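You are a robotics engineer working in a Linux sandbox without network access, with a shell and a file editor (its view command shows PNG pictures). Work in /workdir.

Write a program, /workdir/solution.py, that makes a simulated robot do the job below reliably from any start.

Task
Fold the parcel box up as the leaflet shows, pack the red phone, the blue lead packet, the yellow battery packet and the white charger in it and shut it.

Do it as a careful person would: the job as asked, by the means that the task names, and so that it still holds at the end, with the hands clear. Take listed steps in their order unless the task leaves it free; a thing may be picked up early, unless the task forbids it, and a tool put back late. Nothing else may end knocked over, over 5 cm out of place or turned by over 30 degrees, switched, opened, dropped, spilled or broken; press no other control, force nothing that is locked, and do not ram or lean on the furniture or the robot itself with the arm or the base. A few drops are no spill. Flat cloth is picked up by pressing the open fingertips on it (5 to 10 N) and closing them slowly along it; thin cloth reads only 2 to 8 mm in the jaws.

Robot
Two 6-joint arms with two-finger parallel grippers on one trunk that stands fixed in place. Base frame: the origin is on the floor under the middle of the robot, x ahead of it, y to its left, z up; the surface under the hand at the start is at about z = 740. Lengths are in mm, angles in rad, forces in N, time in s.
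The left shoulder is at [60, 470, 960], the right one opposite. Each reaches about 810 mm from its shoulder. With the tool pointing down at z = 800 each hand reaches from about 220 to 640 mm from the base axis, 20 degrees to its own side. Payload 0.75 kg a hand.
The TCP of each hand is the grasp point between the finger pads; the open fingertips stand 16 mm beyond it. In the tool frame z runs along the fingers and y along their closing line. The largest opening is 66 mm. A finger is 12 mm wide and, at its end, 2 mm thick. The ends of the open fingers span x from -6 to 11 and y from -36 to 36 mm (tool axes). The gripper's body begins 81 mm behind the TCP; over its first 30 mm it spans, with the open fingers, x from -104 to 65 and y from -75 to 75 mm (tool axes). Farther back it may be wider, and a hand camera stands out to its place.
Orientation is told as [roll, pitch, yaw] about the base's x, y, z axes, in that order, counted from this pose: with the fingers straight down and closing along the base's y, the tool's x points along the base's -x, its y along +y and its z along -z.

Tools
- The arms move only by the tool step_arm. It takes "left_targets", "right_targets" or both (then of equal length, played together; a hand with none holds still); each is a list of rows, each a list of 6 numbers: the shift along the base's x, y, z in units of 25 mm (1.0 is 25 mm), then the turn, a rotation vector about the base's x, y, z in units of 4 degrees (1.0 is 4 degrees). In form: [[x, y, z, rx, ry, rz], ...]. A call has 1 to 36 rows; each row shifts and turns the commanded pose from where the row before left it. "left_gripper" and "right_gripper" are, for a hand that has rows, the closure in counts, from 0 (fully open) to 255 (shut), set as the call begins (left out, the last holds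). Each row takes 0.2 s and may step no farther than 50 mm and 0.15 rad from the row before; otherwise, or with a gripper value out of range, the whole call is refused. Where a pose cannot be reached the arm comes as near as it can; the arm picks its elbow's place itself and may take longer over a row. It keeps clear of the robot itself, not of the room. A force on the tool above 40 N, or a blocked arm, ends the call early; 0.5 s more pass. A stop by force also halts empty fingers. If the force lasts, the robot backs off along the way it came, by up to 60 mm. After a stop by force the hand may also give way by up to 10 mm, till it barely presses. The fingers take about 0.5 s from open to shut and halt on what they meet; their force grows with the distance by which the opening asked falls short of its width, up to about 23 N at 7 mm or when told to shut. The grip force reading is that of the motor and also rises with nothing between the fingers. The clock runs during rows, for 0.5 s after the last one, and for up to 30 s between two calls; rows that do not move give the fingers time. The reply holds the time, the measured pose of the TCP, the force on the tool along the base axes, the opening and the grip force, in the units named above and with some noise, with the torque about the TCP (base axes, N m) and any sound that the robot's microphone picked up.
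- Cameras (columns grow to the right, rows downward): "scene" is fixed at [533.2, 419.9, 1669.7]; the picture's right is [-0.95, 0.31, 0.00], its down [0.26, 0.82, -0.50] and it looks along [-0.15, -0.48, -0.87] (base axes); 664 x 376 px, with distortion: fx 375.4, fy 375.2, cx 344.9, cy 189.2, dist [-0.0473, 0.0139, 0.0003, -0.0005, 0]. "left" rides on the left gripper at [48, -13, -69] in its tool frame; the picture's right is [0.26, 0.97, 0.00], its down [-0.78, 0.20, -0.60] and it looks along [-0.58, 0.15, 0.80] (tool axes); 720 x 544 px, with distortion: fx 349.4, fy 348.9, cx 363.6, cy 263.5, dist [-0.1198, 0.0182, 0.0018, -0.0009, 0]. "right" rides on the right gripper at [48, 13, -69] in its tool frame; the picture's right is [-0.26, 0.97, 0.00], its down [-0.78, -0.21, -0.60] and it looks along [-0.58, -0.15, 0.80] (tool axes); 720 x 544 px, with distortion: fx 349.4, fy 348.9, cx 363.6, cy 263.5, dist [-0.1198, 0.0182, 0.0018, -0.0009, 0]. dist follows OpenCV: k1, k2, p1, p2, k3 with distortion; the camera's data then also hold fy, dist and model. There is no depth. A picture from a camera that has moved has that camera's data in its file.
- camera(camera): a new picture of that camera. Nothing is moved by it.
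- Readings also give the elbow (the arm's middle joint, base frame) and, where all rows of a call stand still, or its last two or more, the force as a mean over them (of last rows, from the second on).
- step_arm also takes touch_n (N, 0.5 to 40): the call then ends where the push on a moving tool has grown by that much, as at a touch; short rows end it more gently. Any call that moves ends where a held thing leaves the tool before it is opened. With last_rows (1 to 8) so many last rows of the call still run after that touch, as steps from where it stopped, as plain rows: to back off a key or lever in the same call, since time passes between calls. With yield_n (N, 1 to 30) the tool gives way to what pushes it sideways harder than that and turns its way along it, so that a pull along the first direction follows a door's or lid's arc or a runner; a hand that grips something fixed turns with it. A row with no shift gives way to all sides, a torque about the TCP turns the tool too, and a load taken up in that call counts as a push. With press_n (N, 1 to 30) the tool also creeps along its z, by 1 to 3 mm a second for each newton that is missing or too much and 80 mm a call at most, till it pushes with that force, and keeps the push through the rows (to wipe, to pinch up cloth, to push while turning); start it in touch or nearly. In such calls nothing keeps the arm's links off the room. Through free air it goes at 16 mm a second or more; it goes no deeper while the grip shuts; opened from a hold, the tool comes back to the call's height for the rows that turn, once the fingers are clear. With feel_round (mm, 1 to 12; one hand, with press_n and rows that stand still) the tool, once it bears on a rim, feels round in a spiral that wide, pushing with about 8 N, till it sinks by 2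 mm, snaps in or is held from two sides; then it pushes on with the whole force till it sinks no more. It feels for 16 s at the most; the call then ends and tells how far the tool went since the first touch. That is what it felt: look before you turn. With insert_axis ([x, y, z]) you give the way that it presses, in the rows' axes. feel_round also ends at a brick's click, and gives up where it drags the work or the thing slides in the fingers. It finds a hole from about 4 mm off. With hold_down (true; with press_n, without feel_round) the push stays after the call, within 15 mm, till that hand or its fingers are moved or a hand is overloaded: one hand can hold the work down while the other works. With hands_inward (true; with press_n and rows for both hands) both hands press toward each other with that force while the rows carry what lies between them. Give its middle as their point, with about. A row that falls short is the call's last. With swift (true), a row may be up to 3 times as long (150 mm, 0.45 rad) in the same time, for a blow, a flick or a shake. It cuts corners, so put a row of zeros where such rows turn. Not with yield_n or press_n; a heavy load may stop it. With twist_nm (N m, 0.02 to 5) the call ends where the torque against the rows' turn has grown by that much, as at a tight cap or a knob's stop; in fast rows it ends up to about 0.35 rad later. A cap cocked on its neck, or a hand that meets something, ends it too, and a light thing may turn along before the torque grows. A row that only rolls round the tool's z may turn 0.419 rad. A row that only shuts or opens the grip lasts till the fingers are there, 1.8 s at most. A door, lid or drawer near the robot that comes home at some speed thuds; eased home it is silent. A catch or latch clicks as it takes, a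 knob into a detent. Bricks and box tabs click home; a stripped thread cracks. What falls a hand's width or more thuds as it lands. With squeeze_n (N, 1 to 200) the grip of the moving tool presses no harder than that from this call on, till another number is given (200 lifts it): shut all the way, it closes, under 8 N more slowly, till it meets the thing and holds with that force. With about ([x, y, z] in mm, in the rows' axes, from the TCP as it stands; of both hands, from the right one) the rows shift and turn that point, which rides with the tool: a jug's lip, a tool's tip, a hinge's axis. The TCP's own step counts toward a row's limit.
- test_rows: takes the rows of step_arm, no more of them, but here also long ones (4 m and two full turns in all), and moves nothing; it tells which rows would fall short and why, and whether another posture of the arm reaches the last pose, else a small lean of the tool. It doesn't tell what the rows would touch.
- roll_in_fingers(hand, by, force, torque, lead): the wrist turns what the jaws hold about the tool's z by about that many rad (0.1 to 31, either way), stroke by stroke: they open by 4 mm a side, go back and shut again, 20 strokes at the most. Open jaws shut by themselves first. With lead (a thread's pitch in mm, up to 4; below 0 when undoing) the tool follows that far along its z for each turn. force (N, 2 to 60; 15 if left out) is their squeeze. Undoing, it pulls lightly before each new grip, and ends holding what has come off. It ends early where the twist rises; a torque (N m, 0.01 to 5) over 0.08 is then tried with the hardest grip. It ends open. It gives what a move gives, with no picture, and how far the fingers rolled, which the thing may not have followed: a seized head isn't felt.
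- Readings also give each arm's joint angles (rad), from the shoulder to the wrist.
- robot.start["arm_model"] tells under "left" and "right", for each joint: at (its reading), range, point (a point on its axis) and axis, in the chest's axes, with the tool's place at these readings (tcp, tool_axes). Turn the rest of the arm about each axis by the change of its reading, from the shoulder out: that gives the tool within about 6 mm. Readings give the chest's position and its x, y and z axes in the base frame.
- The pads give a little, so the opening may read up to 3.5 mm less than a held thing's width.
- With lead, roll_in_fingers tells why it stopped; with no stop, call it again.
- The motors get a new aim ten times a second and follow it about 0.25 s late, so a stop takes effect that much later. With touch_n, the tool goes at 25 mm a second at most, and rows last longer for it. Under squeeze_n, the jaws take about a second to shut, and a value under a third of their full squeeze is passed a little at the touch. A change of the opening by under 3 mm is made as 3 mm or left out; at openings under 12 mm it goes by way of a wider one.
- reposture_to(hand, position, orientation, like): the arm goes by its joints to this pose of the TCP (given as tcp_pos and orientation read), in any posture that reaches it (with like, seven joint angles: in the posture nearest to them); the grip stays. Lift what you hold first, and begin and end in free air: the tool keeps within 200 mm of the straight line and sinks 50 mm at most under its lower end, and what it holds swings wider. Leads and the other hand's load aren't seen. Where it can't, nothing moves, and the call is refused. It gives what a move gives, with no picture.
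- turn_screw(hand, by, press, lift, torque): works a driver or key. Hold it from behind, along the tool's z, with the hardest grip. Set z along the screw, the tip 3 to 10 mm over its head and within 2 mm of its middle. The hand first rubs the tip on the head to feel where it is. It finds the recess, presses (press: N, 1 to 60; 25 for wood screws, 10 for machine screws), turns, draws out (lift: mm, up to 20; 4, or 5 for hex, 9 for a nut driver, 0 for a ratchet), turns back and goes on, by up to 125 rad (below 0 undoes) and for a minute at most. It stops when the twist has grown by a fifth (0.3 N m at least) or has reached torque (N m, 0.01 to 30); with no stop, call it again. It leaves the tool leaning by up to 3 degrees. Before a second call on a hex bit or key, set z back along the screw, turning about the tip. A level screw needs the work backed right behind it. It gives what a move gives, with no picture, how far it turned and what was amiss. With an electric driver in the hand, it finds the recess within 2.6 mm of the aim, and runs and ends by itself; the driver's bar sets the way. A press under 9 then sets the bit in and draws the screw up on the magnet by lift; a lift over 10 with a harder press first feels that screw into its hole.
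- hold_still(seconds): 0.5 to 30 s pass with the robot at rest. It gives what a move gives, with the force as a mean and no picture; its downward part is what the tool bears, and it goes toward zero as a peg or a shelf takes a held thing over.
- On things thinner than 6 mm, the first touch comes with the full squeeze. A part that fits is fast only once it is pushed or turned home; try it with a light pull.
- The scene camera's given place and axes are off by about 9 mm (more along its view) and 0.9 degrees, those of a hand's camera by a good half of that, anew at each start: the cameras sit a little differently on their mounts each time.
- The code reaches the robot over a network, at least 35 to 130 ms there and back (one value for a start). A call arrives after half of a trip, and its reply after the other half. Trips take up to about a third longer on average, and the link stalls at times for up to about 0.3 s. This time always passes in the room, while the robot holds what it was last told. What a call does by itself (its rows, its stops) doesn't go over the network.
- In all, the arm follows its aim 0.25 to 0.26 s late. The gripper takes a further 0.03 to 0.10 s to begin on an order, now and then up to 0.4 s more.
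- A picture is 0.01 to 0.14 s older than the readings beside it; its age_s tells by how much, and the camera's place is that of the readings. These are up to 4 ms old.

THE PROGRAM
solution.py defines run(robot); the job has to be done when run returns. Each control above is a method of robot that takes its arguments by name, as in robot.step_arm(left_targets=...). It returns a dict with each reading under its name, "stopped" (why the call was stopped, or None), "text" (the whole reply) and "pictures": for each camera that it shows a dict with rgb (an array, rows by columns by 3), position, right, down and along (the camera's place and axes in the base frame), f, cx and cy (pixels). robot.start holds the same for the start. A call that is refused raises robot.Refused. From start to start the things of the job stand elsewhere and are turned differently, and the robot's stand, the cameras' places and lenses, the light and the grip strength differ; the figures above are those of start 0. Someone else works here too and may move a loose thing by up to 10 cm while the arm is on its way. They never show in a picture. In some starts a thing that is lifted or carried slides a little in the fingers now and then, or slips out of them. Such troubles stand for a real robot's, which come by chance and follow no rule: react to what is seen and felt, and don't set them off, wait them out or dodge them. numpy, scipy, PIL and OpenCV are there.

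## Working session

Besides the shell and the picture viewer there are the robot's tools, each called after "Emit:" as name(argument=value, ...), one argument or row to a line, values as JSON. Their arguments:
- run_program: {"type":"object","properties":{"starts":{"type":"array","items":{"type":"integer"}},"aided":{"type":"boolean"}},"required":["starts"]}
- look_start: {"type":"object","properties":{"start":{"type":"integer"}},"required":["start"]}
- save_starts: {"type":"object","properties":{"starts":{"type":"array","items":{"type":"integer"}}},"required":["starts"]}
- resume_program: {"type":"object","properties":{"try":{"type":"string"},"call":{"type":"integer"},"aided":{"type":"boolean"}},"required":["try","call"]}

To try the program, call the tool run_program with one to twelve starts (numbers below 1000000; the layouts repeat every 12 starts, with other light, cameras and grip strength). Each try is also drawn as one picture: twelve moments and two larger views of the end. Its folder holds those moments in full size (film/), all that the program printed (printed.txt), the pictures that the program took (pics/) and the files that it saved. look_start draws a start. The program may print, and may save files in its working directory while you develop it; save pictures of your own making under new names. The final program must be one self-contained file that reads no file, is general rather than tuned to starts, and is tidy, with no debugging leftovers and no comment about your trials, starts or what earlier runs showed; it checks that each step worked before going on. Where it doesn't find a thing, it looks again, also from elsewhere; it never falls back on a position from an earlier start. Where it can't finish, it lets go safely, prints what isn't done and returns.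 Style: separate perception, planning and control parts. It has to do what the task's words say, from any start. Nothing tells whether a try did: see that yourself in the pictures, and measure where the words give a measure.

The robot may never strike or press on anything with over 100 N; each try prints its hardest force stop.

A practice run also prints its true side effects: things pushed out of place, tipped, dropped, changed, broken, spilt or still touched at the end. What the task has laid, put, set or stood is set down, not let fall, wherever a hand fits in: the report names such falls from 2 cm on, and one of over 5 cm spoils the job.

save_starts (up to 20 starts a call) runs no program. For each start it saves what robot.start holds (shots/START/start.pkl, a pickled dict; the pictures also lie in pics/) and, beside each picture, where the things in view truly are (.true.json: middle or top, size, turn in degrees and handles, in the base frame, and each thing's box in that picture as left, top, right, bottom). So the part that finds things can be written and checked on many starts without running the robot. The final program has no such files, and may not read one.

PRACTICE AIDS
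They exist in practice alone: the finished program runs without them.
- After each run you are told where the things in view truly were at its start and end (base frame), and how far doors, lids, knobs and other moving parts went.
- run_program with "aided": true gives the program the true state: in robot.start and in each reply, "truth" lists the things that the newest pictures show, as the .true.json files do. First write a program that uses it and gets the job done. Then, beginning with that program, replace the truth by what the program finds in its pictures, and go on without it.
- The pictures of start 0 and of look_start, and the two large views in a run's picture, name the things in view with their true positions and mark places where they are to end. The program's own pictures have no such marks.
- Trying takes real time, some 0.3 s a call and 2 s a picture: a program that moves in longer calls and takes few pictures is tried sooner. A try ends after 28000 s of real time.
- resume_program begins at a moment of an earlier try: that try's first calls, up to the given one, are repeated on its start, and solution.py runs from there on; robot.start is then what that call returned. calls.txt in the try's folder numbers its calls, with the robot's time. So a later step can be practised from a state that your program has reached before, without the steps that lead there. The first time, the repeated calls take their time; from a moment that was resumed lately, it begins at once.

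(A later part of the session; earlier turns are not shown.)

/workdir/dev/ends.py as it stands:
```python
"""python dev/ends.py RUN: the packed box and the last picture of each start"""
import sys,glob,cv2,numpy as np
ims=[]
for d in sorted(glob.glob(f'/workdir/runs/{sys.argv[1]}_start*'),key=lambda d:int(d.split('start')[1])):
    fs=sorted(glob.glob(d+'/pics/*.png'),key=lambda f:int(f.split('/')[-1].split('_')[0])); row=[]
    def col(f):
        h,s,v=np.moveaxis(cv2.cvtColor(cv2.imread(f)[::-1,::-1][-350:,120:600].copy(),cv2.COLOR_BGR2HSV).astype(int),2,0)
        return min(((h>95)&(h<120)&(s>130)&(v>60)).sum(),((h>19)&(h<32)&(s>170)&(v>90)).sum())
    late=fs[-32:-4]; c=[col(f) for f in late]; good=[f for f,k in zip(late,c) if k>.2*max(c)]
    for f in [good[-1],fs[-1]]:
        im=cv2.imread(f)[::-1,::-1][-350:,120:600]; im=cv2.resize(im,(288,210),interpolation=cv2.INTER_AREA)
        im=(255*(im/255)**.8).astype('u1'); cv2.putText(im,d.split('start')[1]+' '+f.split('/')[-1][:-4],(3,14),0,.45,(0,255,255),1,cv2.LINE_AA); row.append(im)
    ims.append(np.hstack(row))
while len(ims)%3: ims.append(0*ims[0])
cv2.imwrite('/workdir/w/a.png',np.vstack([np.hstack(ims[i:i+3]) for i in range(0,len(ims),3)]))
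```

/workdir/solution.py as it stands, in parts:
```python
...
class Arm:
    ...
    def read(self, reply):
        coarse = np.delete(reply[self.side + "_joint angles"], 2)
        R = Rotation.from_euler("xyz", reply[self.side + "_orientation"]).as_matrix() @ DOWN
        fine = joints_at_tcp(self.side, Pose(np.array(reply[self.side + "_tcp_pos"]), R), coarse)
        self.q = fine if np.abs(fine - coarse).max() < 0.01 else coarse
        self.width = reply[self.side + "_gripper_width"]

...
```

View /workdir/runs/088_start128/film.png

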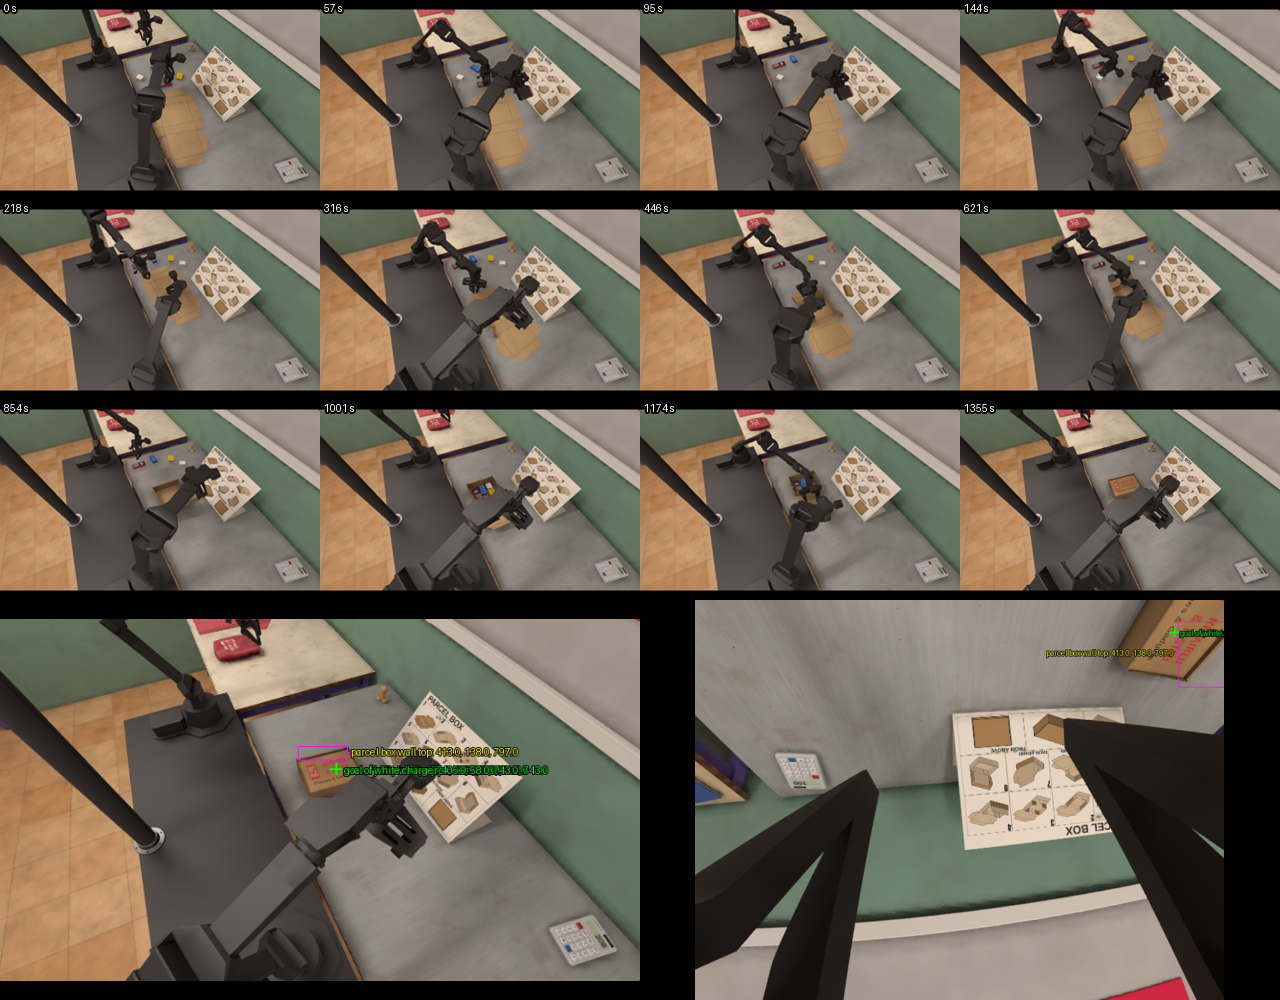

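Emit:
run_program(
  starts=[130,131,132,133,134,135,136,137,138,139,140,141],
)

```text
start 130: the program ran to its end; ended at 1092 s after 460 calls; force stops 0; side effects: none; picture: runs/089_start130/film.png
truly, at the start (base frame, mm): parcel box middle [449.0, -155.0, 741.0], turned -150.0 degrees; red phone middle [376.0, 125.0, 748.0], turned -96.0 degrees; parcel box inside top [450.0, -157.0, 743.0], turned -150.0 degrees; blue lead packet middle [428.0, 242.0, 750.0], turned -59.0 degrees; yellow battery packet middle [541.0, 215.0, 748.0], turned 153.0 degrees; white charger middle [325.0, 251.0, 752.0], turned -58.0 degrees; parcel box right front ear middle [283.0, -126.0, 741.0], turned to -0.0 degrees (shut 90.0, open 0.0); parcel box front wall middle [394.0, -61.0, 741.0], turned to -0.0 degrees (shut 90.0, open 0.0); parcel box right side middle [337.0, -220.0, 741.0], turned to 0.0 degrees (shut 90.0, open 0.0); parcel box wall top middle [379.0, -34.0, 741.0], turned to -0.0 degrees (shut 90.0, open 0.0); parcel box inner wall middle [364.0, -8.0, 741.0], turned to -0.0 degrees (shut 90.0, open 0.0); parcel box right back ear middle [391.0, -313.0, 741.0], turned to 0.0 degrees (shut 90.0, open 0.0); parcel box back wall middle [503.0, -250.0, 741.0], turned to -0.0 degrees (shut 90.0, open 0.0); parcel box left front ear middle [507.0, 2.0, 741.0], turned to -0.0 degrees (shut 90.0, open 0.0); parcel box left side middle [561.0, -91.0, 741.0], turned to 0.0 degrees (shut 90.0, open 0.0); parcel box left back ear middle [614.0, -184.0, 741.0], turned to 0.0 degrees (shut 90.0, open 0.0)
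truly, at the end (base frame, mm): parcel box middle [382.0, 53.0, 741.0], turned -170.0 degrees; parcel box inside top [382.0, 51.0, 743.0], turned -170.0 degrees; parcel box wall top middle [368.0, 130.0, 797.0], turned to 85.6 degrees (shut 90.0, open 0.0)
truly, parts that move: parcel box right front ear turns from 90 (shut) to 0 (open) degrees: -0 at the start, -42.6 to 158.4 on the way, 89.6 at the end; parcel box front wall turns from 90 (shut) to 0 (open) degrees: -0 at the start, -0.2 to 90.6 on the way, 89.5 at the end; parcel box right side turns from 90 (shut) to 0 (open) degrees: 0 at the start, 0 to 150.3 on the way, 89 at the end; parcel box wall top turns from 90 (shut) to 0 (open) degrees: -0 at the start, -0.1 to 86.7 on the way, 85.6 at the end; parcel box inner wall turns from 90 (shut) to 0 (open) degrees: -0 at the start, -3.4 to 154.6 on the way, 93.6 at the end; parcel box right back ear turns from 90 (shut) to 0 (open) degrees: 0 at the start, -42.5 to 155.6 on the way, 89.5 at the end; parcel box back wall turns from 90 (shut) to 0 (open) degrees: -0 at the start, -0.9 to 90.5 on the way, 87.8 at the end; parcel box left front ear turns from 90 (shut) to 0 (open) degrees: -0 at the start, -64.2 to 155.7 on the way, 89.6 at the end
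The box is packed and shut.

start 131: the program ran to its end; ended at 1130 s after 488 calls; force stops 0; side effects: none; picture: runs/089_start131/film.png
truly, at the start (base frame, mm): parcel box middle [430.0, -116.0, 741.0], turned 178.0 degrees; red phone middle [404.0, 221.0, 748.0], turned 88.0 degrees; parcel box inside top [430.0, -118.0, 743.0], turned 178.0 degrees; blue lead packet middle [608.0, 268.0, 750.0], turned 153.0 degrees; yellow battery packet middle [577.0, 161.0, 748.0], turned 170.0 degrees; white charger middle [546.0, 387.0, 752.0], turned -101.0 degrees; parcel box right front ear middle [305.0, -4.0, 741.0], turned to -0.0 degrees (shut 90.0, open 0.0); parcel box right side middle [301.0, -111.0, 741.0], turned to 0.0 degrees (shut 90.0, open 0.0); parcel box front wall middle [434.0, -7.0, 741.0], turned to -0.0 degrees (shut 90.0, open 0.0); parcel box right back ear middle [298.0, -219.0, 741.0], turned to 0.0 degrees (shut 90.0, open 0.0); parcel box wall top middle [436.0, 24.0, 741.0], turned to -0.0 degrees (shut 90.0, open 0.0); parcel box inner wall middle [437.0, 54.0, 741.0], turned to -0.0 degrees (shut 90.0, open 0.0); parcel box back wall middle [427.0, -225.0, 741.0], turned to -0.0 degrees (shut 90.0, open 0.0); parcel box right lid wing middle [305.0, -328.0, 741.0], turned to 0.0 degrees (shut 90.0, open 0.0); parcel box left front ear middle [563.0, -13.0, 741.0], turned to -0.0 degrees (shut 90.0, open 0.0); parcel box left side middle [560.0, -121.0, 741.0], turned to 0.0 degrees (shut 90.0, open 0.0)
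truly, at the end (base frame, mm): parcel box middle [416.0, 77.0, 741.0], turned 178.0 degrees; parcel box inside top [416.0, 75.0, 743.0], turned 178.0 degrees; parcel box wall top middle [418.0, 155.0, 797.0], turned to 83.2 degrees (shut 90.0, open 0.0)
truly, parts that move: parcel box right front ear turns from 90 (shut) to 0 (open) degrees: -0 at the start, -40.1 to 155.2 on the way, 89.6 at the end; parcel box right side turns from 90 (shut) to 0 (open) degrees: 0 at the start, 0 to 149.8 on the way, 89.7 at the end; parcel box front wall turns from 90 (shut) to 0 (open) degrees: -0 at the start, -0.2 to 90.6 on the way, 89.5 at the end; parcel box right back ear turns from 90 (shut) to 0 (open) degrees: 0 at the start, -40.1 to 156.5 on the way, 89.8 at the end; parcel box wall top turns from 90 (shut) to 0 (open) degrees: -0 at the start, -0 to 84 on the way, 83.2 at the end; parcel box inner wall turns from 90 (shut) to 0 (open) degrees: -0 at the start, -5.9 to 154.6 on the way, 96 at the end; parcel box back wall turns from 90 (shut) to 0 (open) degrees: -0 at the start, -0.8 to 90.5 on the way, 87.9 at the end; parcel box right lid wing turns from 90 (shut) to 0 (open) degrees: 0 at the start, 0 to 162.4 on the way, 93.9 at the end
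Trying again: the fingers missed the red phone.
Trying again: the red phone has been moved.
The box is packed and shut.

start 132: the program ran to its end; ended at 1449 s after 620 calls; force stops 0; side effects: none; picture: runs/089_start132/film.png
truly, at the start (base frame, mm): parcel box middle [303.0, -151.0, 741.0], turned 115.0 degrees; red phone middle [639.0, 120.0, 748.0], turned 115.0 degrees; parcel box inside top [302.0, -152.0, 743.0], turned 115.0 degrees; blue lead packet middle [553.0, 205.0, 750.0], turned 30.0 degrees; yellow battery packet middle [612.0, -126.0, 748.0], turned -28.0 degrees; white charger middle [531.0, 45.0, 752.0], turned -153.0 degrees; parcel box right front ear middle [346.0, 11.0, 741.0], turned to -0.0 degrees (shut 90.0, open 0.0); parcel box right side middle [249.0, -35.0, 741.0], turned to 0.0 degrees (shut 90.0, open 0.0); parcel box front wall middle [402.0, -105.0, 741.0], turned to -0.0 degrees (shut 90.0, open 0.0); parcel box inner wall middle [458.0, -79.0, 741.0], turned to -0.0 degrees (shut 90.0, open 0.0); parcel box wall top middle [430.0, -92.0, 741.0], turned to -0.0 degrees (shut 90.0, open 0.0); parcel box left side middle [358.0, -268.0, 741.0], turned to 0.0 degrees (shut 90.0, open 0.0); parcel box back wall middle [204.0, -198.0, 741.0], turned to -0.0 degrees (shut 90.0, open 0.0); parcel box left front ear middle [455.0, -223.0, 741.0], turned to -0.0 degrees (shut 90.0, open 0.0); parcel box left back ear middle [261.0, -314.0, 741.0], turned to 0.0 degrees (shut 90.0, open 0.0); parcel box right back ear middle [151.0, -80.0, 741.0], turned to 0.0 degrees (shut 90.0, open 0.0)
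truly, at the end (base frame, mm): parcel box middle [423.0, 45.0, 741.0], turned 172.0 degrees; parcel box inside top [423.0, 43.0, 743.0], turned 172.0 degrees; box leaflet middle [605.0, -436.0, 873.0], turned -131.0 degrees
truly, parts that move: parcel box right front ear turns from 90 (shut) to 0 (open) degrees: -0 at the start, -67.5 to 156.7 on the way, 89.6 at the end; parcel box right side turns from 90 (shut) to 0 (open) degrees: 0 at the start, 0 to 157.4 on the way, 90.8 at the end; parcel box front wall turns from 90 (shut) to 0 (open) degrees: -0 at the start, -0.2 to 90.6 on the way, 89.5 at the end; parcel box inner wall turns from 90 (shut) to 0 (open) degrees: -0 at the start, -1.8 to 154.6 on the way, 94.4 at the end; parcel box wall top turns from 90 (shut) to 0 (open) degrees: -0 at the start, -0 to 85.9 on the way, 84.8 at the end; parcel box left side turns from 90 (shut) to 0 (open) degrees: 0 at the start, 0 to 158 on the way, 89.7 at the end; parcel box back wall turns from 90 (shut) to 0 (open) degrees: -0 at the start, -1.5 to 90.5 on the way, 87.9 at the end; parcel box left front ear turns from 90 (shut) to 0 (open) degrees: -0 at the start, -69.3 to 156.5 on the way, 89.6 at the end
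The box is packed and shut.

start 133: the program ran to its end; ended at 1058 s after 452 calls; force stops 0; side effects: none; picture: runs/089_start133/film.png
truly, at the start (base frame, mm): parcel box middle [444.0, -54.0, 741.0], turned -171.0 degrees; red phone middle [352.0, 239.0, 748.0], turned -94.0 degrees; parcel box inside top [444.0, -55.0, 743.0], turned -171.0 degrees; blue lead packet middle [389.0, 373.0, 750.0], turned 129.0 degrees; yellow battery packet middle [508.0, 243.0, 748.0], turned 152.0 degrees; white charger middle [536.0, 360.0, 752.0], turned 126.0 degrees; parcel box right side middle [316.0, -75.0, 741.0], turned to 0.0 degrees (shut 90.0, open 0.0); parcel box right front ear middle [299.0, 32.0, 741.0], turned to -0.0 degrees (shut 90.0, open 0.0); parcel box right back ear middle [334.0, -181.0, 741.0], turned to 0.0 degrees (shut 90.0, open 0.0); parcel box front wall middle [426.0, 54.0, 741.0], turned to -0.0 degrees (shut 90.0, open 0.0); parcel box wall top middle [421.0, 85.0, 741.0], turned to -0.0 degrees (shut 90.0, open 0.0); parcel box inner wall middle [416.0, 115.0, 741.0], turned to -0.0 degrees (shut 90.0, open 0.0); parcel box back wall middle [462.0, -161.0, 741.0], turned to -0.0 degrees (shut 90.0, open 0.0); parcel box right lid wing middle [362.0, -287.0, 741.0], turned to 0.0 degrees (shut 90.0, open 0.0); parcel box left side middle [571.0, -33.0, 741.0], turned to 0.0 degrees (shut 90.0, open 0.0); parcel box left front ear middle [554.0, 74.0, 741.0], turned to -0.0 degrees (shut 90.0, open 0.0)
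truly, at the end (base frame, mm): parcel box inside top [394.0, 51.0, 743.0], turned -176.0 degrees; parcel box wall top middle [388.0, 131.0, 797.0], turned to 85.6 degrees (shut 90.0, open 0.0)
truly, parts that move: parcel box right side turns from 90 (shut) to 0 (open) degrees: 0 at the start, 0 to 150.4 on the way, 89.7 at the end; parcel box right front ear turns from 90 (shut) to 0 (open) degrees: -0 at the start, -20.6 to 155.8 on the way, 89.6 at the end; parcel box right back ear turns from 90 (shut) to 0 (open) degrees: 0 at the start, -42.6 to 156 on the way, 89.5 at the end; parcel box front wall turns from 90 (shut) to 0 (open) degrees: -0 at the start, -0.2 to 90.6 on the way, 89.5 at the end; parcel box wall top turns from 90 (shut) to 0 (open) degrees: -0 at the start, -0.1 to 86.7 on the way, 85.6 at the end; parcel box inner wall turns from 90 (shut) to 0 (open) degrees: -0 at the start, -6.3 to 154.6 on the way, 93.6 at the end; parcel box back wall turns from 90 (shut) to 0 (open) degrees: -0 at the start, -1.1 to 90.5 on the way, 87.8 at the end; parcel box right lid wing turns from 90 (shut) to 0 (open) degrees: 0 at the start, 0 to 163.6 on the way, 95.5 at the end
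The box is packed and shut.

start 134: the program ran to its end; ended at 1247 s after 537 calls; force stops 2, the hardest at 40 N; side effects: none; picture: runs/089_start134/film.png
truly, at the start (base frame, mm): parcel box middle [350.0, -34.0, 741.0], turned 162.0 degrees; red phone middle [313.0, 240.0, 748.0], turned -107.0 degrees; parcel box inside top [350.0, -36.0, 743.0], turned 162.0 degrees; blue lead packet middle [402.0, 370.0, 750.0], turned -160.0 degrees; yellow battery packet middle [567.0, 298.0, 748.0], turned 94.0 degrees; white charger middle [436.0, 222.0, 752.0], turned -42.0 degrees; parcel box right side middle [227.0, 5.0, 741.0], turned to -0.0 degrees (shut 90.0, open 0.0); parcel box right front ear middle [259.0, 107.0, 741.0], turned to -0.0 degrees (shut 90.0, open 0.0); parcel box front wall middle [383.0, 70.0, 741.0], turned to -0.0 degrees (shut 90.0, open 0.0); parcel box right back ear middle [195.0, -98.0, 741.0], turned to 0.0 degrees (shut 90.0, open 0.0); parcel box back wall middle [317.0, -138.0, 741.0], turned to -0.0 degrees (shut 90.0, open 0.0); parcel box wall top middle [392.0, 100.0, 741.0], turned to -0.0 degrees (shut 90.0, open 0.0); parcel box inner wall middle [401.0, 128.0, 741.0], turned to -0.0 degrees (shut 90.0, open 0.0); parcel box left side middle [473.0, -73.0, 741.0], turned to 0.0 degrees (shut 90.0, open 0.0); parcel box left front ear middle [505.0, 30.0, 741.0], turned to -0.0 degrees (shut 90.0, open 0.0); parcel box left back ear middle [441.0, -176.0, 741.0], turned to 0.0 degrees (shut 90.0, open 0.0)
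truly, at the end (base frame, mm): parcel box middle [384.0, 77.0, 741.0], turned -180.0 degrees; parcel box inside top [384.0, 75.0, 743.0], turned -180.0 degrees; parcel box wall top middle [384.0, 155.0, 797.0], turned to 84.0 degrees (shut 90.0, open 0.0)
truly, parts that move: parcel box right side turns from 90 (shut) to 0 (open) degrees: -0 at the start, -0 to 151.2 on the way, 89.8 at the end; parcel box right front ear turns from 90 (shut) to 0 (open) degrees: -0 at the start, -45.6 to 155.6 on the way, 89.6 at the end; parcel box front wall turns from 90 (shut) to 0 (open) degrees: -0 at the start, -0.3 to 90.5 on the way, 89.5 at the end; parcel box right back ear turns from 90 (shut) to 0 (open) degrees: 0 at the start, -45.5 to 157 on the way, 89.5 at the end; parcel box back wall turns from 90 (shut) to 0 (open) degrees: -0 at the start, -0.9 to 90.5 on the way, 87.8 at the end; parcel box wall top turns from 90 (shut) to 0 (open) degrees: -0 at the start, -0.2 to 84.9 on the way, 84 at the end; parcel box inner wall turns from 90 (shut) to 0 (open) degrees: -0 at the start, -5.8 to 154.6 on the way, 95.2 at the end; parcel box left side turns from 90 (shut) to 0 (open) degrees: 0 at the start, 0 to 158.7 on the way, 89.7 at the end
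Trying again: the fingers missed the white charger.
Trying again: the white charger has been moved.
The box is packed and shut.

start 135: the program ran to its end; ended at 1186 s after 486 calls; force stops 0; side effects: none; picture: runs/089_start135/film.png
truly, at the start (base frame, mm): parcel box middle [401.0, -126.0, 741.0], turned -155.0 degrees; red phone middle [287.0, 128.0, 748.0], turned -112.0 degrees; parcel box inside top [402.0, -127.0, 743.0], turned -155.0 degrees; blue lead packet middle [357.0, 233.0, 750.0], turned -67.0 degrees; yellow battery packet middle [460.0, 168.0, 748.0], turned -28.0 degrees; white charger middle [515.0, 287.0, 752.0], turned -12.0 degrees; parcel box front wall middle [355.0, -27.0, 741.0], turned to -0.0 degrees (shut 90.0, open 0.0); parcel box wall top middle [341.0, 1.0, 741.0], turned to -0.0 degrees (shut 90.0, open 0.0); parcel box right front ear middle [239.0, -84.0, 741.0], turned to -0.0 degrees (shut 90.0, open 0.0); parcel box inner wall middle [328.0, 28.0, 741.0], turned to -0.0 degrees (shut 90.0, open 0.0); parcel box right side middle [284.0, -181.0, 741.0], turned to 0.0 degrees (shut 90.0, open 0.0); parcel box left front ear middle [472.0, 26.0, 741.0], turned to -0.0 degrees (shut 90.0, open 0.0); parcel box left side middle [518.0, -71.0, 741.0], turned to 0.0 degrees (shut 90.0, open 0.0); parcel box back wall middle [448.0, -225.0, 741.0], turned to -0.0 degrees (shut 90.0, open 0.0); parcel box right back ear middle [330.0, -278.0, 741.0], turned to 0.0 degrees (shut 90.0, open 0.0); parcel box left back ear middle [564.0, -168.0, 741.0], turned to 0.0 degrees (shut 90.0, open 0.0)
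truly, at the end (base frame, mm): parcel box middle [417.0, 53.0, 741.0], turned 170.0 degrees; parcel box inside top [417.0, 52.0, 743.0], turned 170.0 degrees; parcel box wall top middle [430.0, 131.0, 797.0], turned to 82.6 degrees (shut 90.0, open 0.0)
truly, parts that move: parcel box front wall turns from 90 (shut) to 0 (open) degrees: -0 at the start, -0.2 to 90.6 on the way, 89.5 at the end; parcel box wall top turns from 90 (shut) to 0 (open) degrees: -0 at the start, -0.1 to 83.6 on the way, 82.6 at the end; parcel box right front ear turns from 90 (shut) to 0 (open) degrees: -0 at the start, -42.1 to 155.7 on the way, 89.6 at the end; parcel box inner wall turns from 90 (shut) to 0 (open) degrees: -0 at the start, -2.8 to 154.6 on the way, 96.6 at the end; parcel box right side turns from 90 (shut) to 0 (open) degrees: 0 at the start, 0 to 150.3 on the way, 89.1 at the end; parcel box left front ear turns from 90 (shut) to 0 (open) degrees: -0 at the start, -54.1 to 154.8 on the way, 89.6 at the end; parcel box left side turns from 90 (shut) to 0 (open) degrees: 0 at the start, 0 to 153.6 on the way, 89.7 at the end; parcel box back wall turns from 90 (shut) to 0 (open) degrees: -0 at the start, -1.1 to 90.5 on the way, 87.9 at the end
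The box is packed and shut.

start 136: the program ran to its end; ended at 1085 s after 469 calls; force stops 0; side effects: none; picture: runs/089_start136/film.png
truly, at the start (base frame, mm): parcel box middle [411.0, -31.0, 741.0], turned 153.0 degrees; red phone middle [316.0, 262.0, 748.0], turned -175.0 degrees; parcel box inside top [410.0, -32.0, 743.0], turned 153.0 degrees; blue lead packet middle [455.0, 350.0, 750.0], turned -151.0 degrees; yellow battery packet middle [593.0, 164.0, 748.0], turned -94.0 degrees; white charger middle [543.0, 335.0, 752.0], turned 88.0 degrees; parcel box right back ear middle [247.0, -69.0, 741.0], turned to 0.0 degrees (shut 90.0, open 0.0); parcel box right side middle [296.0, 28.0, 741.0], turned to 0.0 degrees (shut 90.0, open 0.0); parcel box back wall middle [362.0, -128.0, 741.0], turned to -0.0 degrees (shut 90.0, open 0.0); parcel box right front ear middle [344.0, 123.0, 741.0], turned to -0.0 degrees (shut 90.0, open 0.0); parcel box right lid wing middle [208.0, -171.0, 741.0], turned to 0.0 degrees (shut 90.0, open 0.0); parcel box lid middle [315.0, -221.0, 741.0], turned to -0.0 degrees (shut 90.0, open 0.0); parcel box front wall middle [460.0, 67.0, 741.0], turned to -0.0 degrees (shut 90.0, open 0.0); parcel box inner wall middle [488.0, 121.0, 741.0], turned to -0.0 degrees (shut 90.0, open 0.0); parcel box wall top middle [474.0, 94.0, 741.0], turned to -0.0 degrees (shut 90.0, open 0.0); parcel box left back ear middle [477.0, -185.0, 741.0], turned to 0.0 degrees (shut 90.0, open 0.0)
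truly, at the end (base frame, mm): parcel box middle [403.0, 76.0, 741.0], turned 170.0 degrees; parcel box inside top [402.0, 74.0, 743.0], turned 170.0 degrees; parcel box wall top middle [416.0, 153.0, 797.0], turned to 87.0 degrees (shut 90.0, open 0.0)
truly, parts that move: parcel box right back ear turns from 90 (shut) to 0 (open) degrees: 0 at the start, -44.5 to 156 on the way, 89.9 at the end; parcel box right side turns from 90 (shut) to 0 (open) degrees: 0 at the start, 0 to 150.9 on the way, 89.2 at the end; parcel box back wall turns from 90 (shut) to 0 (open) degrees: -0 at the start, -1.1 to 90.5 on the way, 87.9 at the end; parcel box right front ear turns from 90 (shut) to 0 (open) degrees: -0 at the start, -44.5 to 156 on the way, 89.6 at the end; parcel box right lid wing turns from 90 (shut) to 0 (open) degrees: 0 at the start, 0 to 164.4 on the way, 96.2 at the end; parcel box lid turns from 90 (shut) to 0 (open) degrees: -0 at the start, -0.2 to 94.3 on the way, 94.3 at the end; parcel box front wall turns from 90 (shut) to 0 (open) degrees: -0 at the start, -0.2 to 90.6 on the way, 89.5 at the end; parcel box inner wall turns from 90 (shut) to 0 (open) degrees: -0 at the start, -5.4 to 154.6 on the way, 92.2 at the end
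The box is packed and shut.

start 137: the program ran to its end; ended at 1126 s after 483 calls; force stops 0; side effects: none; picture: runs/089_start137/film.png
truly, at the start (base frame, mm): parcel box middle [348.0, -112.0, 741.0], turned -169.0 degrees; red phone middle [316.0, 163.0, 748.0], turned -101.0 degrees; parcel box inside top [348.0, -114.0, 743.0], turned -169.0 degrees; blue lead packet middle [278.0, 288.0, 750.0], turned 45.0 degrees; yellow battery packet middle [455.0, 115.0, 748.0], turned 37.0 degrees; white charger middle [397.0, 389.0, 752.0], turned -83.0 degrees; parcel box front wall middle [327.0, -5.0, 741.0], turned to -0.0 degrees (shut 90.0, open 0.0); parcel box right front ear middle [201.0, -31.0, 741.0], turned to -0.0 degrees (shut 90.0, open 0.0); parcel box right side middle [221.0, -137.0, 741.0], turned to 0.0 degrees (shut 90.0, open 0.0); parcel box wall top middle [321.0, 25.0, 741.0], turned to -0.0 degrees (shut 90.0, open 0.0); parcel box inner wall middle [316.0, 55.0, 741.0], turned to -0.0 degrees (shut 90.0, open 0.0); parcel box back wall middle [368.0, -220.0, 741.0], turned to -0.0 degrees (shut 90.0, open 0.0); parcel box right back ear middle [241.0, -242.0, 741.0], turned to 0.0 degrees (shut 90.0, open 0.0); parcel box left front ear middle [454.0, 18.0, 741.0], turned to -0.0 degrees (shut 90.0, open 0.0); parcel box left side middle [475.0, -88.0, 741.0], turned to 0.0 degrees (shut 90.0, open 0.0); parcel box left back ear middle [495.0, -194.0, 741.0], turned to 0.0 degrees (shut 90.0, open 0.0)
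truly, at the end (base frame, mm): parcel box middle [382.0, 54.0, 741.0], turned -176.0 degrees; parcel box inside top [382.0, 52.0, 743.0], turned -176.0 degrees; parcel box wall top middle [377.0, 132.0, 797.0], turned to 89.7 degrees (shut 90.0, open 0.0)
truly, parts that move: parcel box front wall turns from 90 (shut) to 0 (open) degrees: -0 at the start, -0.2 to 90.6 on the way, 89.5 at the end; parcel box right front ear turns from 90 (shut) to 0 (open) degrees: -0 at the start, -17.6 to 155.3 on the way, 89.6 at the end; parcel box right side turns from 90 (shut) to 0 (open) degrees: 0 at the start, 0 to 149 on the way, 89.7 at the end; parcel box wall top turns from 90 (shut) to 0 (open) degrees: -0 at the start, -0.2 to 91.6 on the way, 89.7 at the end; parcel box inner wall turns from 90 (shut) to 0 (open) degrees: -0 at the start, -3.3 to 154.6 on the way, 89.6 at the end; parcel box back wall turns from 90 (shut) to 0 (open) degrees: -0 at the start, -0.6 to 90.5 on the way, 87.8 at the end; parcel box right back ear turns from 90 (shut) to 0 (open) degrees: 0 at the start, -37.4 to 156.9 on the way, 89.6 at the end; parcel box left front ear turns from 90 (shut) to 0 (open) degrees: -0 at the start, -68.7 to 155.6 on the way, 89.6 at the end
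Trying again: stopped in row 6 (left hand): the held thing left the tool.
The box is packed and shut.

start 138: the program ran to its end; ended at 1149 s after 491 calls; force stops 0; side effects: none; picture: runs/089_start138/film.png
truly, at the start (base frame, mm): parcel box middle [346.0, -171.0, 741.0], turned -177.0 degrees; red phone middle [323.0, 135.0, 748.0], turned -68.0 degrees; parcel box inside top [346.0, -172.0, 743.0], turned -177.0 degrees; blue lead packet middle [306.0, 265.0, 750.0], turned 157.0 degrees; yellow battery packet middle [513.0, 137.0, 748.0], turned -102.0 degrees; white charger middle [434.0, 358.0, 752.0], turned -176.0 degrees; parcel box front wall middle [341.0, -61.0, 741.0], turned to -0.0 degrees (shut 90.0, open 0.0); parcel box wall top middle [339.0, -31.0, 741.0], turned to -0.0 degrees (shut 90.0, open 0.0); parcel box inner wall middle [338.0, 0.0, 741.0], turned to -0.0 degrees (shut 90.0, open 0.0); parcel box right front ear middle [212.0, -69.0, 741.0], turned to -0.0 degrees (shut 90.0, open 0.0); parcel box left front ear middle [470.0, -57.0, 741.0], turned to -0.0 degrees (shut 90.0, open 0.0); parcel box right side middle [217.0, -177.0, 741.0], turned to 0.0 degrees (shut 90.0, open 0.0); parcel box left side middle [475.0, -164.0, 741.0], turned to 0.0 degrees (shut 90.0, open 0.0); parcel box back wall middle [351.0, -280.0, 741.0], turned to -0.0 degrees (shut 90.0, open 0.0); parcel box right back ear middle [222.0, -284.0, 741.0], turned to 0.0 degrees (shut 90.0, open 0.0); parcel box left back ear middle [480.0, -272.0, 741.0], turned to 0.0 degrees (shut 90.0, open 0.0)
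truly, at the end (base frame, mm): parcel box middle [405.0, 64.0, 741.0], turned 170.0 degrees; parcel box wall top middle [418.0, 141.0, 797.0], turned to 86.4 degrees (shut 90.0, open 0.0); parcel box right front ear middle [347.0, 153.0, 769.0], turned to 89.6 degrees (shut 90.0, open 0.0)
truly, parts that move: parcel box front wall turns from 90 (shut) to 0 (open) degrees: -0 at the start, -0.2 to 90.6 on the way, 89.5 at the end; parcel box wall top turns from 90 (shut) to 0 (open) degrees: -0 at the start, -0 to 87.4 on the way, 86.4 at the end; parcel box inner wall turns from 90 (shut) to 0 (open) degrees: -0 at the start, -3.9 to 154.6 on the way, 92.8 at the end; parcel box right front ear turns from 90 (shut) to 0 (open) degrees: -0 at the start, -51.4 to 156.2 on the way, 89.6 at the end; parcel box left front ear turns from 90 (shut) to 0 (open) degrees: -0 at the start, -69 to 154.8 on the way, 89.6 at the end; parcel box right side turns from 90 (shut) to 0 (open) degrees: 0 at the start, 0 to 152.8 on the way, 89.6 at the end; parcel box left side turns from 90 (shut) to 0 (open) degrees: 0 at the start, 0 to 158.4 on the way, 89.7 at the end; parcel box back wall turns from 90 (shut) to 0 (open) degrees: -0 at the start, -1 to 90.5 on the way, 87.9 at the end
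The box is packed and shut.

start 139: the program ran to its end; ended at 1079 s after 450 calls; force stops 0; side effects: none; picture: runs/089_start139/film.png
truly, at the start (base frame, mm): parcel box middle [374.0, -12.0, 741.0], turned -173.0 degrees; red phone middle [289.0, 370.0, 748.0], turned -99.0 degrees; parcel box inside top [375.0, -14.0, 743.0], turned -173.0 degrees; blue lead packet middle [414.0, 263.0, 750.0], turned 144.0 degrees; yellow battery packet middle [570.0, 366.0, 748.0], turned 21.0 degrees; white charger middle [302.0, 276.0, 752.0], turned 53.0 degrees; parcel box right side middle [246.0, -28.0, 741.0], turned to 0.0 degrees (shut 90.0, open 0.0); parcel box right front ear middle [233.0, 79.0, 741.0], turned to -0.0 degrees (shut 90.0, open 0.0); parcel box front wall middle [361.0, 96.0, 741.0], turned to -0.0 degrees (shut 90.0, open 0.0); parcel box wall top middle [358.0, 127.0, 741.0], turned to -0.0 degrees (shut 90.0, open 0.0); parcel box inner wall middle [354.0, 157.0, 741.0], turned to -0.0 degrees (shut 90.0, open 0.0); parcel box right back ear middle [259.0, -135.0, 741.0], turned to 0.0 degrees (shut 90.0, open 0.0); parcel box back wall middle [388.0, -121.0, 741.0], turned to -0.0 degrees (shut 90.0, open 0.0); parcel box left side middle [503.0, 3.0, 741.0], turned to 0.0 degrees (shut 90.0, open 0.0); parcel box left front ear middle [490.0, 110.0, 741.0], turned to -0.0 degrees (shut 90.0, open 0.0); parcel box right lid wing middle [283.0, -242.0, 741.0], turned to 0.0 degrees (shut 90.0, open 0.0)
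truly, at the end (base frame, mm): parcel box middle [402.0, 59.0, 741.0], turned 180.0 degrees; parcel box inside top [402.0, 58.0, 743.0], turned 180.0 degrees; parcel box wall top middle [402.0, 138.0, 797.0], turned to 81.8 degrees (shut 90.0, open 0.0)
truly, parts that move: parcel box right side turns from 90 (shut) to 0 (open) degrees: 0 at the start, 0 to 151.2 on the way, 90.1 at the end; parcel box right front ear turns from 90 (shut) to 0 (open) degrees: -0 at the start, -45.8 to 157.8 on the way, 89.6 at the end; parcel box front wall turns from 90 (shut) to 0 (open) degrees: -0 at the start, -0.2 to 90.6 on the way, 89.5 at the end; parcel box wall top turns from 90 (shut) to 0 (open) degrees: -0 at the start, -0 to 82.7 on the way, 81.8 at the end; parcel box inner wall turns from 90 (shut) to 0 (open) degrees: -0 at the start, -3.1 to 154.6 on the way, 97.4 at the end; parcel box right back ear turns from 90 (shut) to 0 (open) degrees: 0 at the start, -45.7 to 157.7 on the way, 89.5 at the end; parcel box back wall turns from 90 (shut) to 0 (open) degrees: -0 at the start, -0.8 to 90.5 on the way, 87.8 at the end; parcel box left side turns from 90 (shut) to 0 (open) degrees: 0 at the start, 0 to 158.6 on the way, 89.7 at the end
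The box is packed and shut.

start 140: the program ran to its end; ended at 1331 s after 547 calls; force stops 0; side effects: none; picture: runs/089_start140/film.png
truly, at the start (base frame, mm): parcel box middle [379.0, -165.0, 741.0], turned 166.0 degrees; red phone middle [420.0, 102.0, 748.0], turned -102.0 degrees; parcel box inside top [379.0, -167.0, 743.0], turned 166.0 degrees; blue lead packet middle [426.0, 278.0, 750.0], turned 21.0 degrees; yellow battery packet middle [565.0, 122.0, 748.0], turned -43.0 degrees; white charger middle [275.0, 238.0, 752.0], turned -142.0 degrees; parcel box front wall middle [405.0, -59.0, 741.0], turned to -0.0 degrees (shut 90.0, open 0.0); parcel box right front ear middle [279.0, -30.0, 741.0], turned to -0.0 degrees (shut 90.0, open 0.0); parcel box wall top middle [412.0, -29.0, 741.0], turned to -0.0 degrees (shut 90.0, open 0.0); parcel box right side middle [254.0, -135.0, 741.0], turned to 0.0 degrees (shut 90.0, open 0.0); parcel box inner wall middle [419.0, 1.0, 741.0], turned to -0.0 degrees (shut 90.0, open 0.0); parcel box back wall middle [354.0, -271.0, 741.0], turned to -0.0 degrees (shut 90.0, open 0.0); parcel box left front ear middle [530.0, -91.0, 741.0], turned to -0.0 degrees (shut 90.0, open 0.0); parcel box right back ear middle [229.0, -239.0, 741.0], turned to 0.0 degrees (shut 90.0, open 0.0); parcel box left side middle [505.0, -195.0, 741.0], turned to 0.0 degrees (shut 90.0, open 0.0); parcel box left back ear middle [480.0, -300.0, 741.0], turned to 0.0 degrees (shut 90.0, open 0.0)
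truly, at the end (base frame, mm): parcel box middle [419.0, 66.0, 741.0], turned 166.0 degrees; parcel box inside top [418.0, 64.0, 743.0], turned 166.0 degrees; parcel box wall top middle [438.0, 142.0, 797.0], turned to 86.9 degrees (shut 90.0, open 0.0)
truly, parts that move: parcel box front wall turns from 90 (shut) to 0 (open) degrees: -0 at the start, -0.2 to 90.6 on the way, 89.5 at the end; parcel box right front ear turns from 90 (shut) to 0 (open) degrees: -0 at the start, -39.5 to 155.9 on the way, 89.6 at the end; parcel box wall top turns from 90 (shut) to 0 (open) degrees: -0 at the start, -0 to 87.9 on the way, 86.9 at the end; parcel box right side turns from 90 (shut) to 0 (open) degrees: 0 at the start, 0 to 149.5 on the way, 89 at the end; parcel box inner wall turns from 90 (shut) to 0 (open) degrees: -0 at the start, -4.7 to 154.6 on the way, 92.3 at the end; parcel box back wall turns from 90 (shut) to 0 (open) degrees: -0 at the start, -1.6 to 90.5 on the way, 87.9 at the end; parcel box left front ear turns from 90 (shut) to 0 (open) degrees: -0 at the start, -63.8 to 156.1 on the way, 89.6 at the end; parcel box right back ear turns from 90 (shut) to 0 (open) degrees: 0 at the start, -39.5 to 155.9 on the way, 89.7 at the end
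Trying again: the fingers missed the red phone.
Trying again: the red phone has been moved.
The box is packed and shut.

start 141: the program ran to its end; ended at 1045 s after 445 calls; force stops 0; side effects: none; picture: runs/089_start141/film.png
truly, at the start (base frame, mm): parcel box middle [432.0, -58.0, 741.0], turned 178.0 degrees; red phone middle [352.0, 243.0, 748.0], turned -120.0 degrees; parcel box inside top [432.0, -60.0, 743.0], turned 178.0 degrees; blue lead packet middle [475.0, 364.0, 750.0], turned 57.0 degrees; yellow battery packet middle [589.0, 261.0, 748.0], turned 152.0 degrees; white charger middle [463.0, 276.0, 752.0], turned 46.0 degrees; parcel box right side middle [303.0, -53.0, 741.0], turned to 0.0 degrees (shut 90.0, open 0.0); parcel box right front ear middle [307.0, 55.0, 741.0], turned to -0.0 degrees (shut 90.0, open 0.0); parcel box right back ear middle [298.0, -160.0, 741.0], turned to 0.0 degrees (shut 90.0, open 0.0); parcel box front wall middle [436.0, 51.0, 741.0], turned to -0.0 degrees (shut 90.0, open 0.0); parcel box back wall middle [427.0, -167.0, 741.0], turned to -0.0 degrees (shut 90.0, open 0.0); parcel box wall top middle [437.0, 82.0, 741.0], turned to -0.0 degrees (shut 90.0, open 0.0); parcel box inner wall middle [438.0, 112.0, 741.0], turned to -0.0 degrees (shut 90.0, open 0.0); parcel box left side middle [561.0, -63.0, 741.0], turned to 0.0 degrees (shut 90.0, open 0.0); parcel box right lid wing middle [305.0, -270.0, 741.0], turned to 0.0 degrees (shut 90.0, open 0.0); parcel box left front ear middle [565.0, 44.0, 741.0], turned to -0.0 degrees (shut 90.0, open 0.0)
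truly, at the end (base frame, mm): parcel box middle [394.0, 66.0, 741.0], turned -180.0 degrees; parcel box inside top [394.0, 65.0, 743.0], turned -180.0 degrees; parcel box wall top middle [394.0, 145.0, 797.0], turned to 84.4 degrees (shut 90.0, open 0.0)
truly, parts that move: parcel box right side turns from 90 (shut) to 0 (open) degrees: 0 at the start, 0 to 151.7 on the way, 89.7 at the end; parcel box right front ear turns from 90 (shut) to 0 (open) degrees: -0 at the start, -47.2 to 157 on the way, 89.6 at the end; parcel box right back ear turns from 90 (shut) to 0 (open) degrees: 0 at the start, -47.2 to 155.8 on the way, 89.5 at the end; parcel box front wall turns from 90 (shut) to 0 (open) degrees: -0 at the start, -0.2 to 90.6 on the way, 89.5 at the end; parcel box back wall turns from 90 (shut) to 0 (open) degrees: -0 at the start, -1.2 to 90.5 on the way, 87.9 at the end; parcel box wall top turns from 90 (shut) to 0 (open) degrees: -0 at the start, -0 to 85.3 on the way, 84.4 at the end; parcel box inner wall turns from 90 (shut) to 0 (open) degrees: -0 at the start, -5.7 to 154.6 on the way, 94.8 at the end; parcel box left side turns from 90 (shut) to 0 (open) degrees: 0 at the start, 0 to 157.9 on the way, 89.7 at the end
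The box is packed and shut.
```

```bash
cd /workdir && cmp solution.py w/final_088.py && echo same && python dev/ends.py 089 && grep -n -i -E "left the tool|stopped" runs/089_start137/calls.txt | cut -c1-260 | tail -30; echo; grep -n -i -E "limit" runs/089_start134/calls.txt | cut -c1-260 | head; echo; head -c 600 runs/089_start137/calls.txt
```

```text
same


1 7.9 s step_arm
2 8.0 s camera
3 12.1 s step_arm
4 12.2 s camera
5 20.1 s step_arm
6 20.2 s camera
7 24.3 s step_arm
8 24.4 s camera
9 27.2 s step_arm
10 27.3 s camera
11 31.6 s step_arm
12 31.6 s camera
13 35.9 s step_arm
14 36.0 s camera
15 54.5 s step_arm
16 54.6 s camera
17 56.0 s step_arm
18 57.8 s step_arm
19 59.6 s step_arm
20 61.9 s step_arm
21 62.9 s step_arm
22 64.6 s step_arm
23 67.0 s step_arm
24 68.2 s step_arm
25 71.2 s step_arm
26 78.5 s step_arm
27 82.8 s step_arm
28 82.8 s camera
29 84.5 s step_arm
30 86.3 s step_arm
31 90.3 s step_arm
32 90.4 s camera
33 92.2 s step_arm
34 9
```

View /workdir/w/a.png

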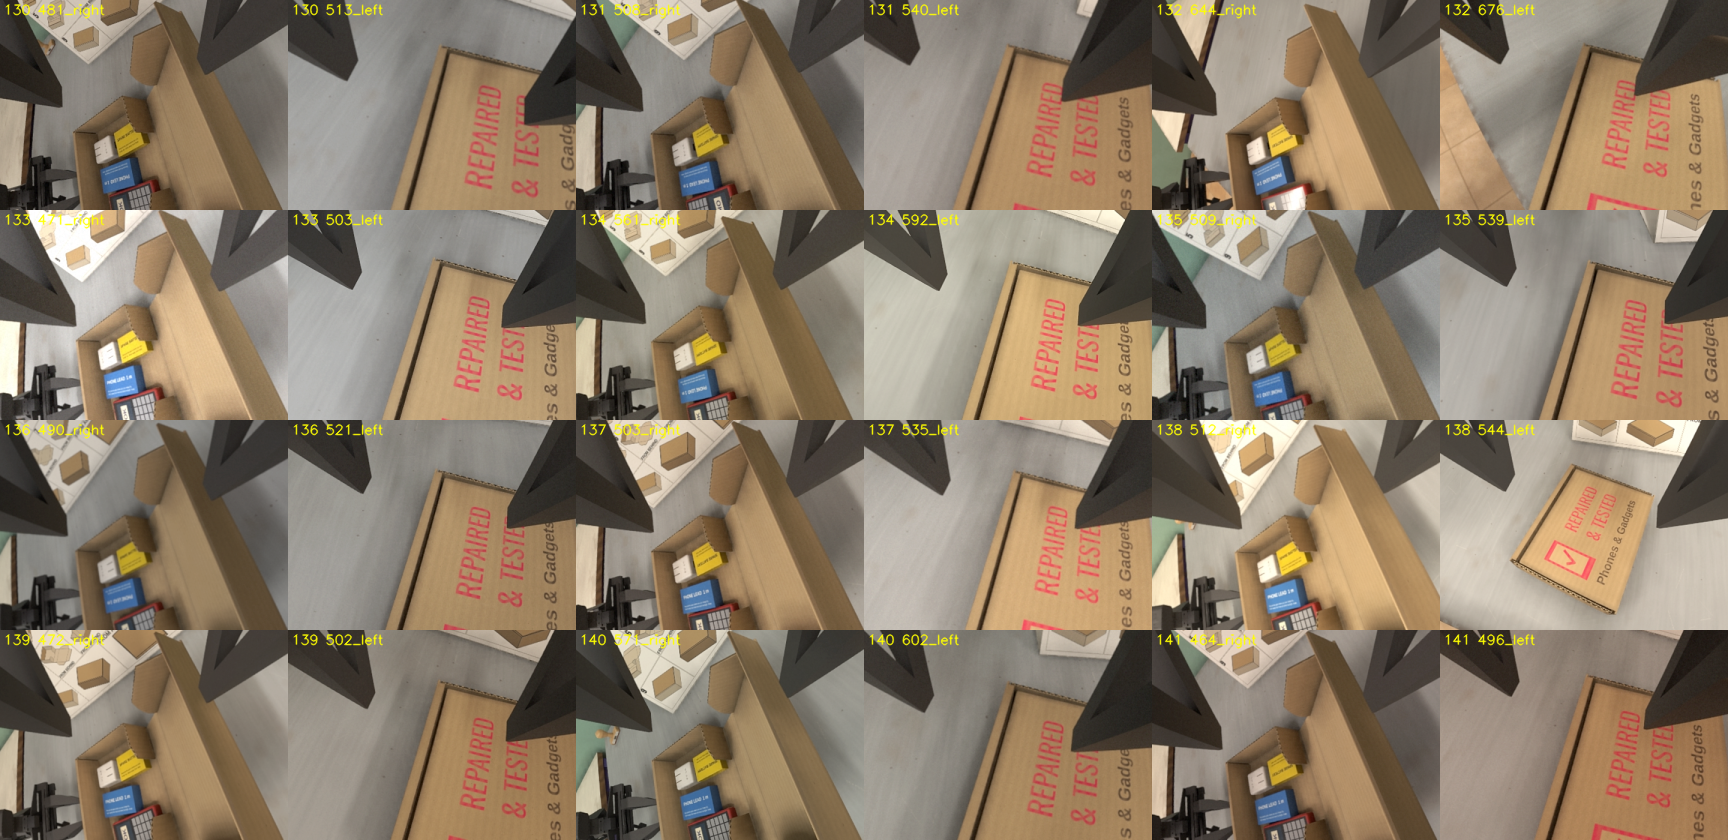

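```bash
cd /workdir && python - <<'E'
import ast,re,collections,tokenize,io
s=open('solution.py').read(); t=ast.parse(s)
words=collections.Counter(tok.string for tok in tokenize.generate_tokens(io.StringIO(s).readline) if tok.type==tokenize.NAME)
defs=[n.name for n in ast.walk(t) if isinstance(n,(ast.FunctionDef,ast.ClassDef))]
defs+=[x.id for n in t.body if isinstance(n,ast.Assign) for tg in n.targets for x in ast.walk(tg) if isinstance(x,ast.Name)]
defs+=[(a.asname or a.name) for n in t.body if isinstance(n,(ast.Import,ast.ImportFrom)) for a in n.names]
print('unused:',[d for d in defs if words[d]<2 and not d.startswith('__')])
print('imports:',[ast.unparse(n) for n in ast.walk(t) if isinstance(n,(ast.Import,ast.ImportFrom))])
print('longest line',max(map(len,s.splitlines())))
E
grep -n -E "print\(|imwrite|imread|np\.load|np\.save|pickle|truth|sleep" solution.py; echo; grep -n -i -E "\b(trial|trials|earlier run|practice|tuned|layout|seed|hack)\b" solution.py; echo; sed -n 1,40p solution.py; grep -n -E "^# ?[-=]{3,}" -A1 solution.py | grep -v -E "^--$" | head -50; tail -45 solution.py
```

```text
unused: ['run']
imports: ['import contextlib', 'import functools', 'import itertools', 'import re', 'from collections import namedtuple', 'import cv2', 'import numpy as np', 'from scipy import ndimage', 'from scipy.spatial import ConvexHull', 'from scipy.spatial.transform import Rotation']
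longest line 142
2733:        print(f"Trying again: {trouble}.")
2781:            print(f"The {waiting[0]} has fallen into the box and can't be taken up again; it stays as it lies.")
2831:        print("The box is packed and shut.")
2833:        print(f"Giving up: {trouble}. Not done: {'; '.join(name for name, _ in tasks)}.")
2839:        print(f"The hands stay where they are: {trouble}.")


"""Folds a flat parcel box with two arms, packs four things in it and shuts it.

Parts: models (arms, hands, box, things), perception, planning, control, and the job itself.
Lengths are in mm, forces in N, joint angles in rad, hinge and tool angles in degrees.

Box frame: origin on the table under the middle of the base, x across, y toward the lid, z up.
Tip frame: the tool frame moved forward to the fingertips.
"""
import contextlib
import functools
import itertools
import re
from collections import namedtuple

import cv2
import numpy as np
from scipy import ndimage
from scipy.spatial import ConvexHull
from scipy.spatial.transform import Rotation


# ======================================================================================
# Models
# ======================================================================================

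class Trouble(Exception):
    """A step cannot be done as planned."""


Pose = namedtuple("Pose", "p R")
UP = np.array([0.0, 0.0, 1.0])
TABLE = 740.0


def turn(vector):
    return Rotation.from_rotvec(vector).as_matrix()


def turn_vector(R):
    return Rotation.from_matrix(R).as_rotvec()
22:# ======================================================================================
23-# Models
24:# ======================================================================================
25-
133:# ---- arms ----
134-
198:# ---- hands (tip frame) ----
199-
227:# ---- the box (flat, in the box frame) ----
228-
307:# ---- the things to pack: width, length and height, and their place in the box ----
308-
320:# ======================================================================================
321-# Perception
322:# ======================================================================================
323-
1074:# ======================================================================================
1075-# Planning: what the hands do at each fold
1079:# ======================================================================================
1080-
1591:# ---- things ----
1592-
1640:# ---- the leaflet's steps ----
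1641-
1691:# ======================================================================================
1692-# Planning: where the box has to lie for a fold, which hands do it, and how they get there
1693:# ======================================================================================
1694-
2149:# ======================================================================================
2150-# Control
2151:# ======================================================================================
2152-
2630:# ======================================================================================
2631-# The job
2632:# ======================================================================================
2633-
            self.belief.count_as_packed(name)

    def pack(self):
        self.let_go()
        for attempt in range(20):
            try:
                self.pack_next(attempt < 14)
            except Trouble as trouble:
                self.recover(trouble)
            if len(self.belief.packed) == len(THINGS):
                return
        raise Trouble("could not pack the " + " and the ".join(name for name in THINGS if name not in self.belief.packed))

    def let_go(self):
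        """Empties the hands and backs them away; one that is in the other's way gets a second turn."""
        for side in SIDES * 2:
            with contextlib.suppress(Stopped):
                self.hands.release(side)

    def tasks(self):
        """All that has to be done, in order, as (name, function)."""
        yield "find the box and the things", self.survey
        for k, step in enumerate(FOLDING):
            yield step.name, lambda k=k: self.fold(FOLDING[k:])
        yield "pack the things", self.pack
        for k, step in enumerate(CLOSING):
            yield step.name, lambda k=k: self.fold(CLOSING[k:])


def run(robot):
    job = Job(robot)
    tasks = list(job.tasks())
    try:
        while tasks:
            tasks[0][1]()
            del tasks[0]
        print("The box is packed and shut.")
    except (Trouble, robot.Refused) as trouble:
        print(f"Giving up: {trouble}. Not done: {'; '.join(name for name, _ in tasks)}.")
    try:
        job.let_go()
        for side in SIDES:
            job.hands.park(side)
    except (Trouble, robot.Refused) as trouble:
        print(f"The hands stay where they are: {trouble}.")
```

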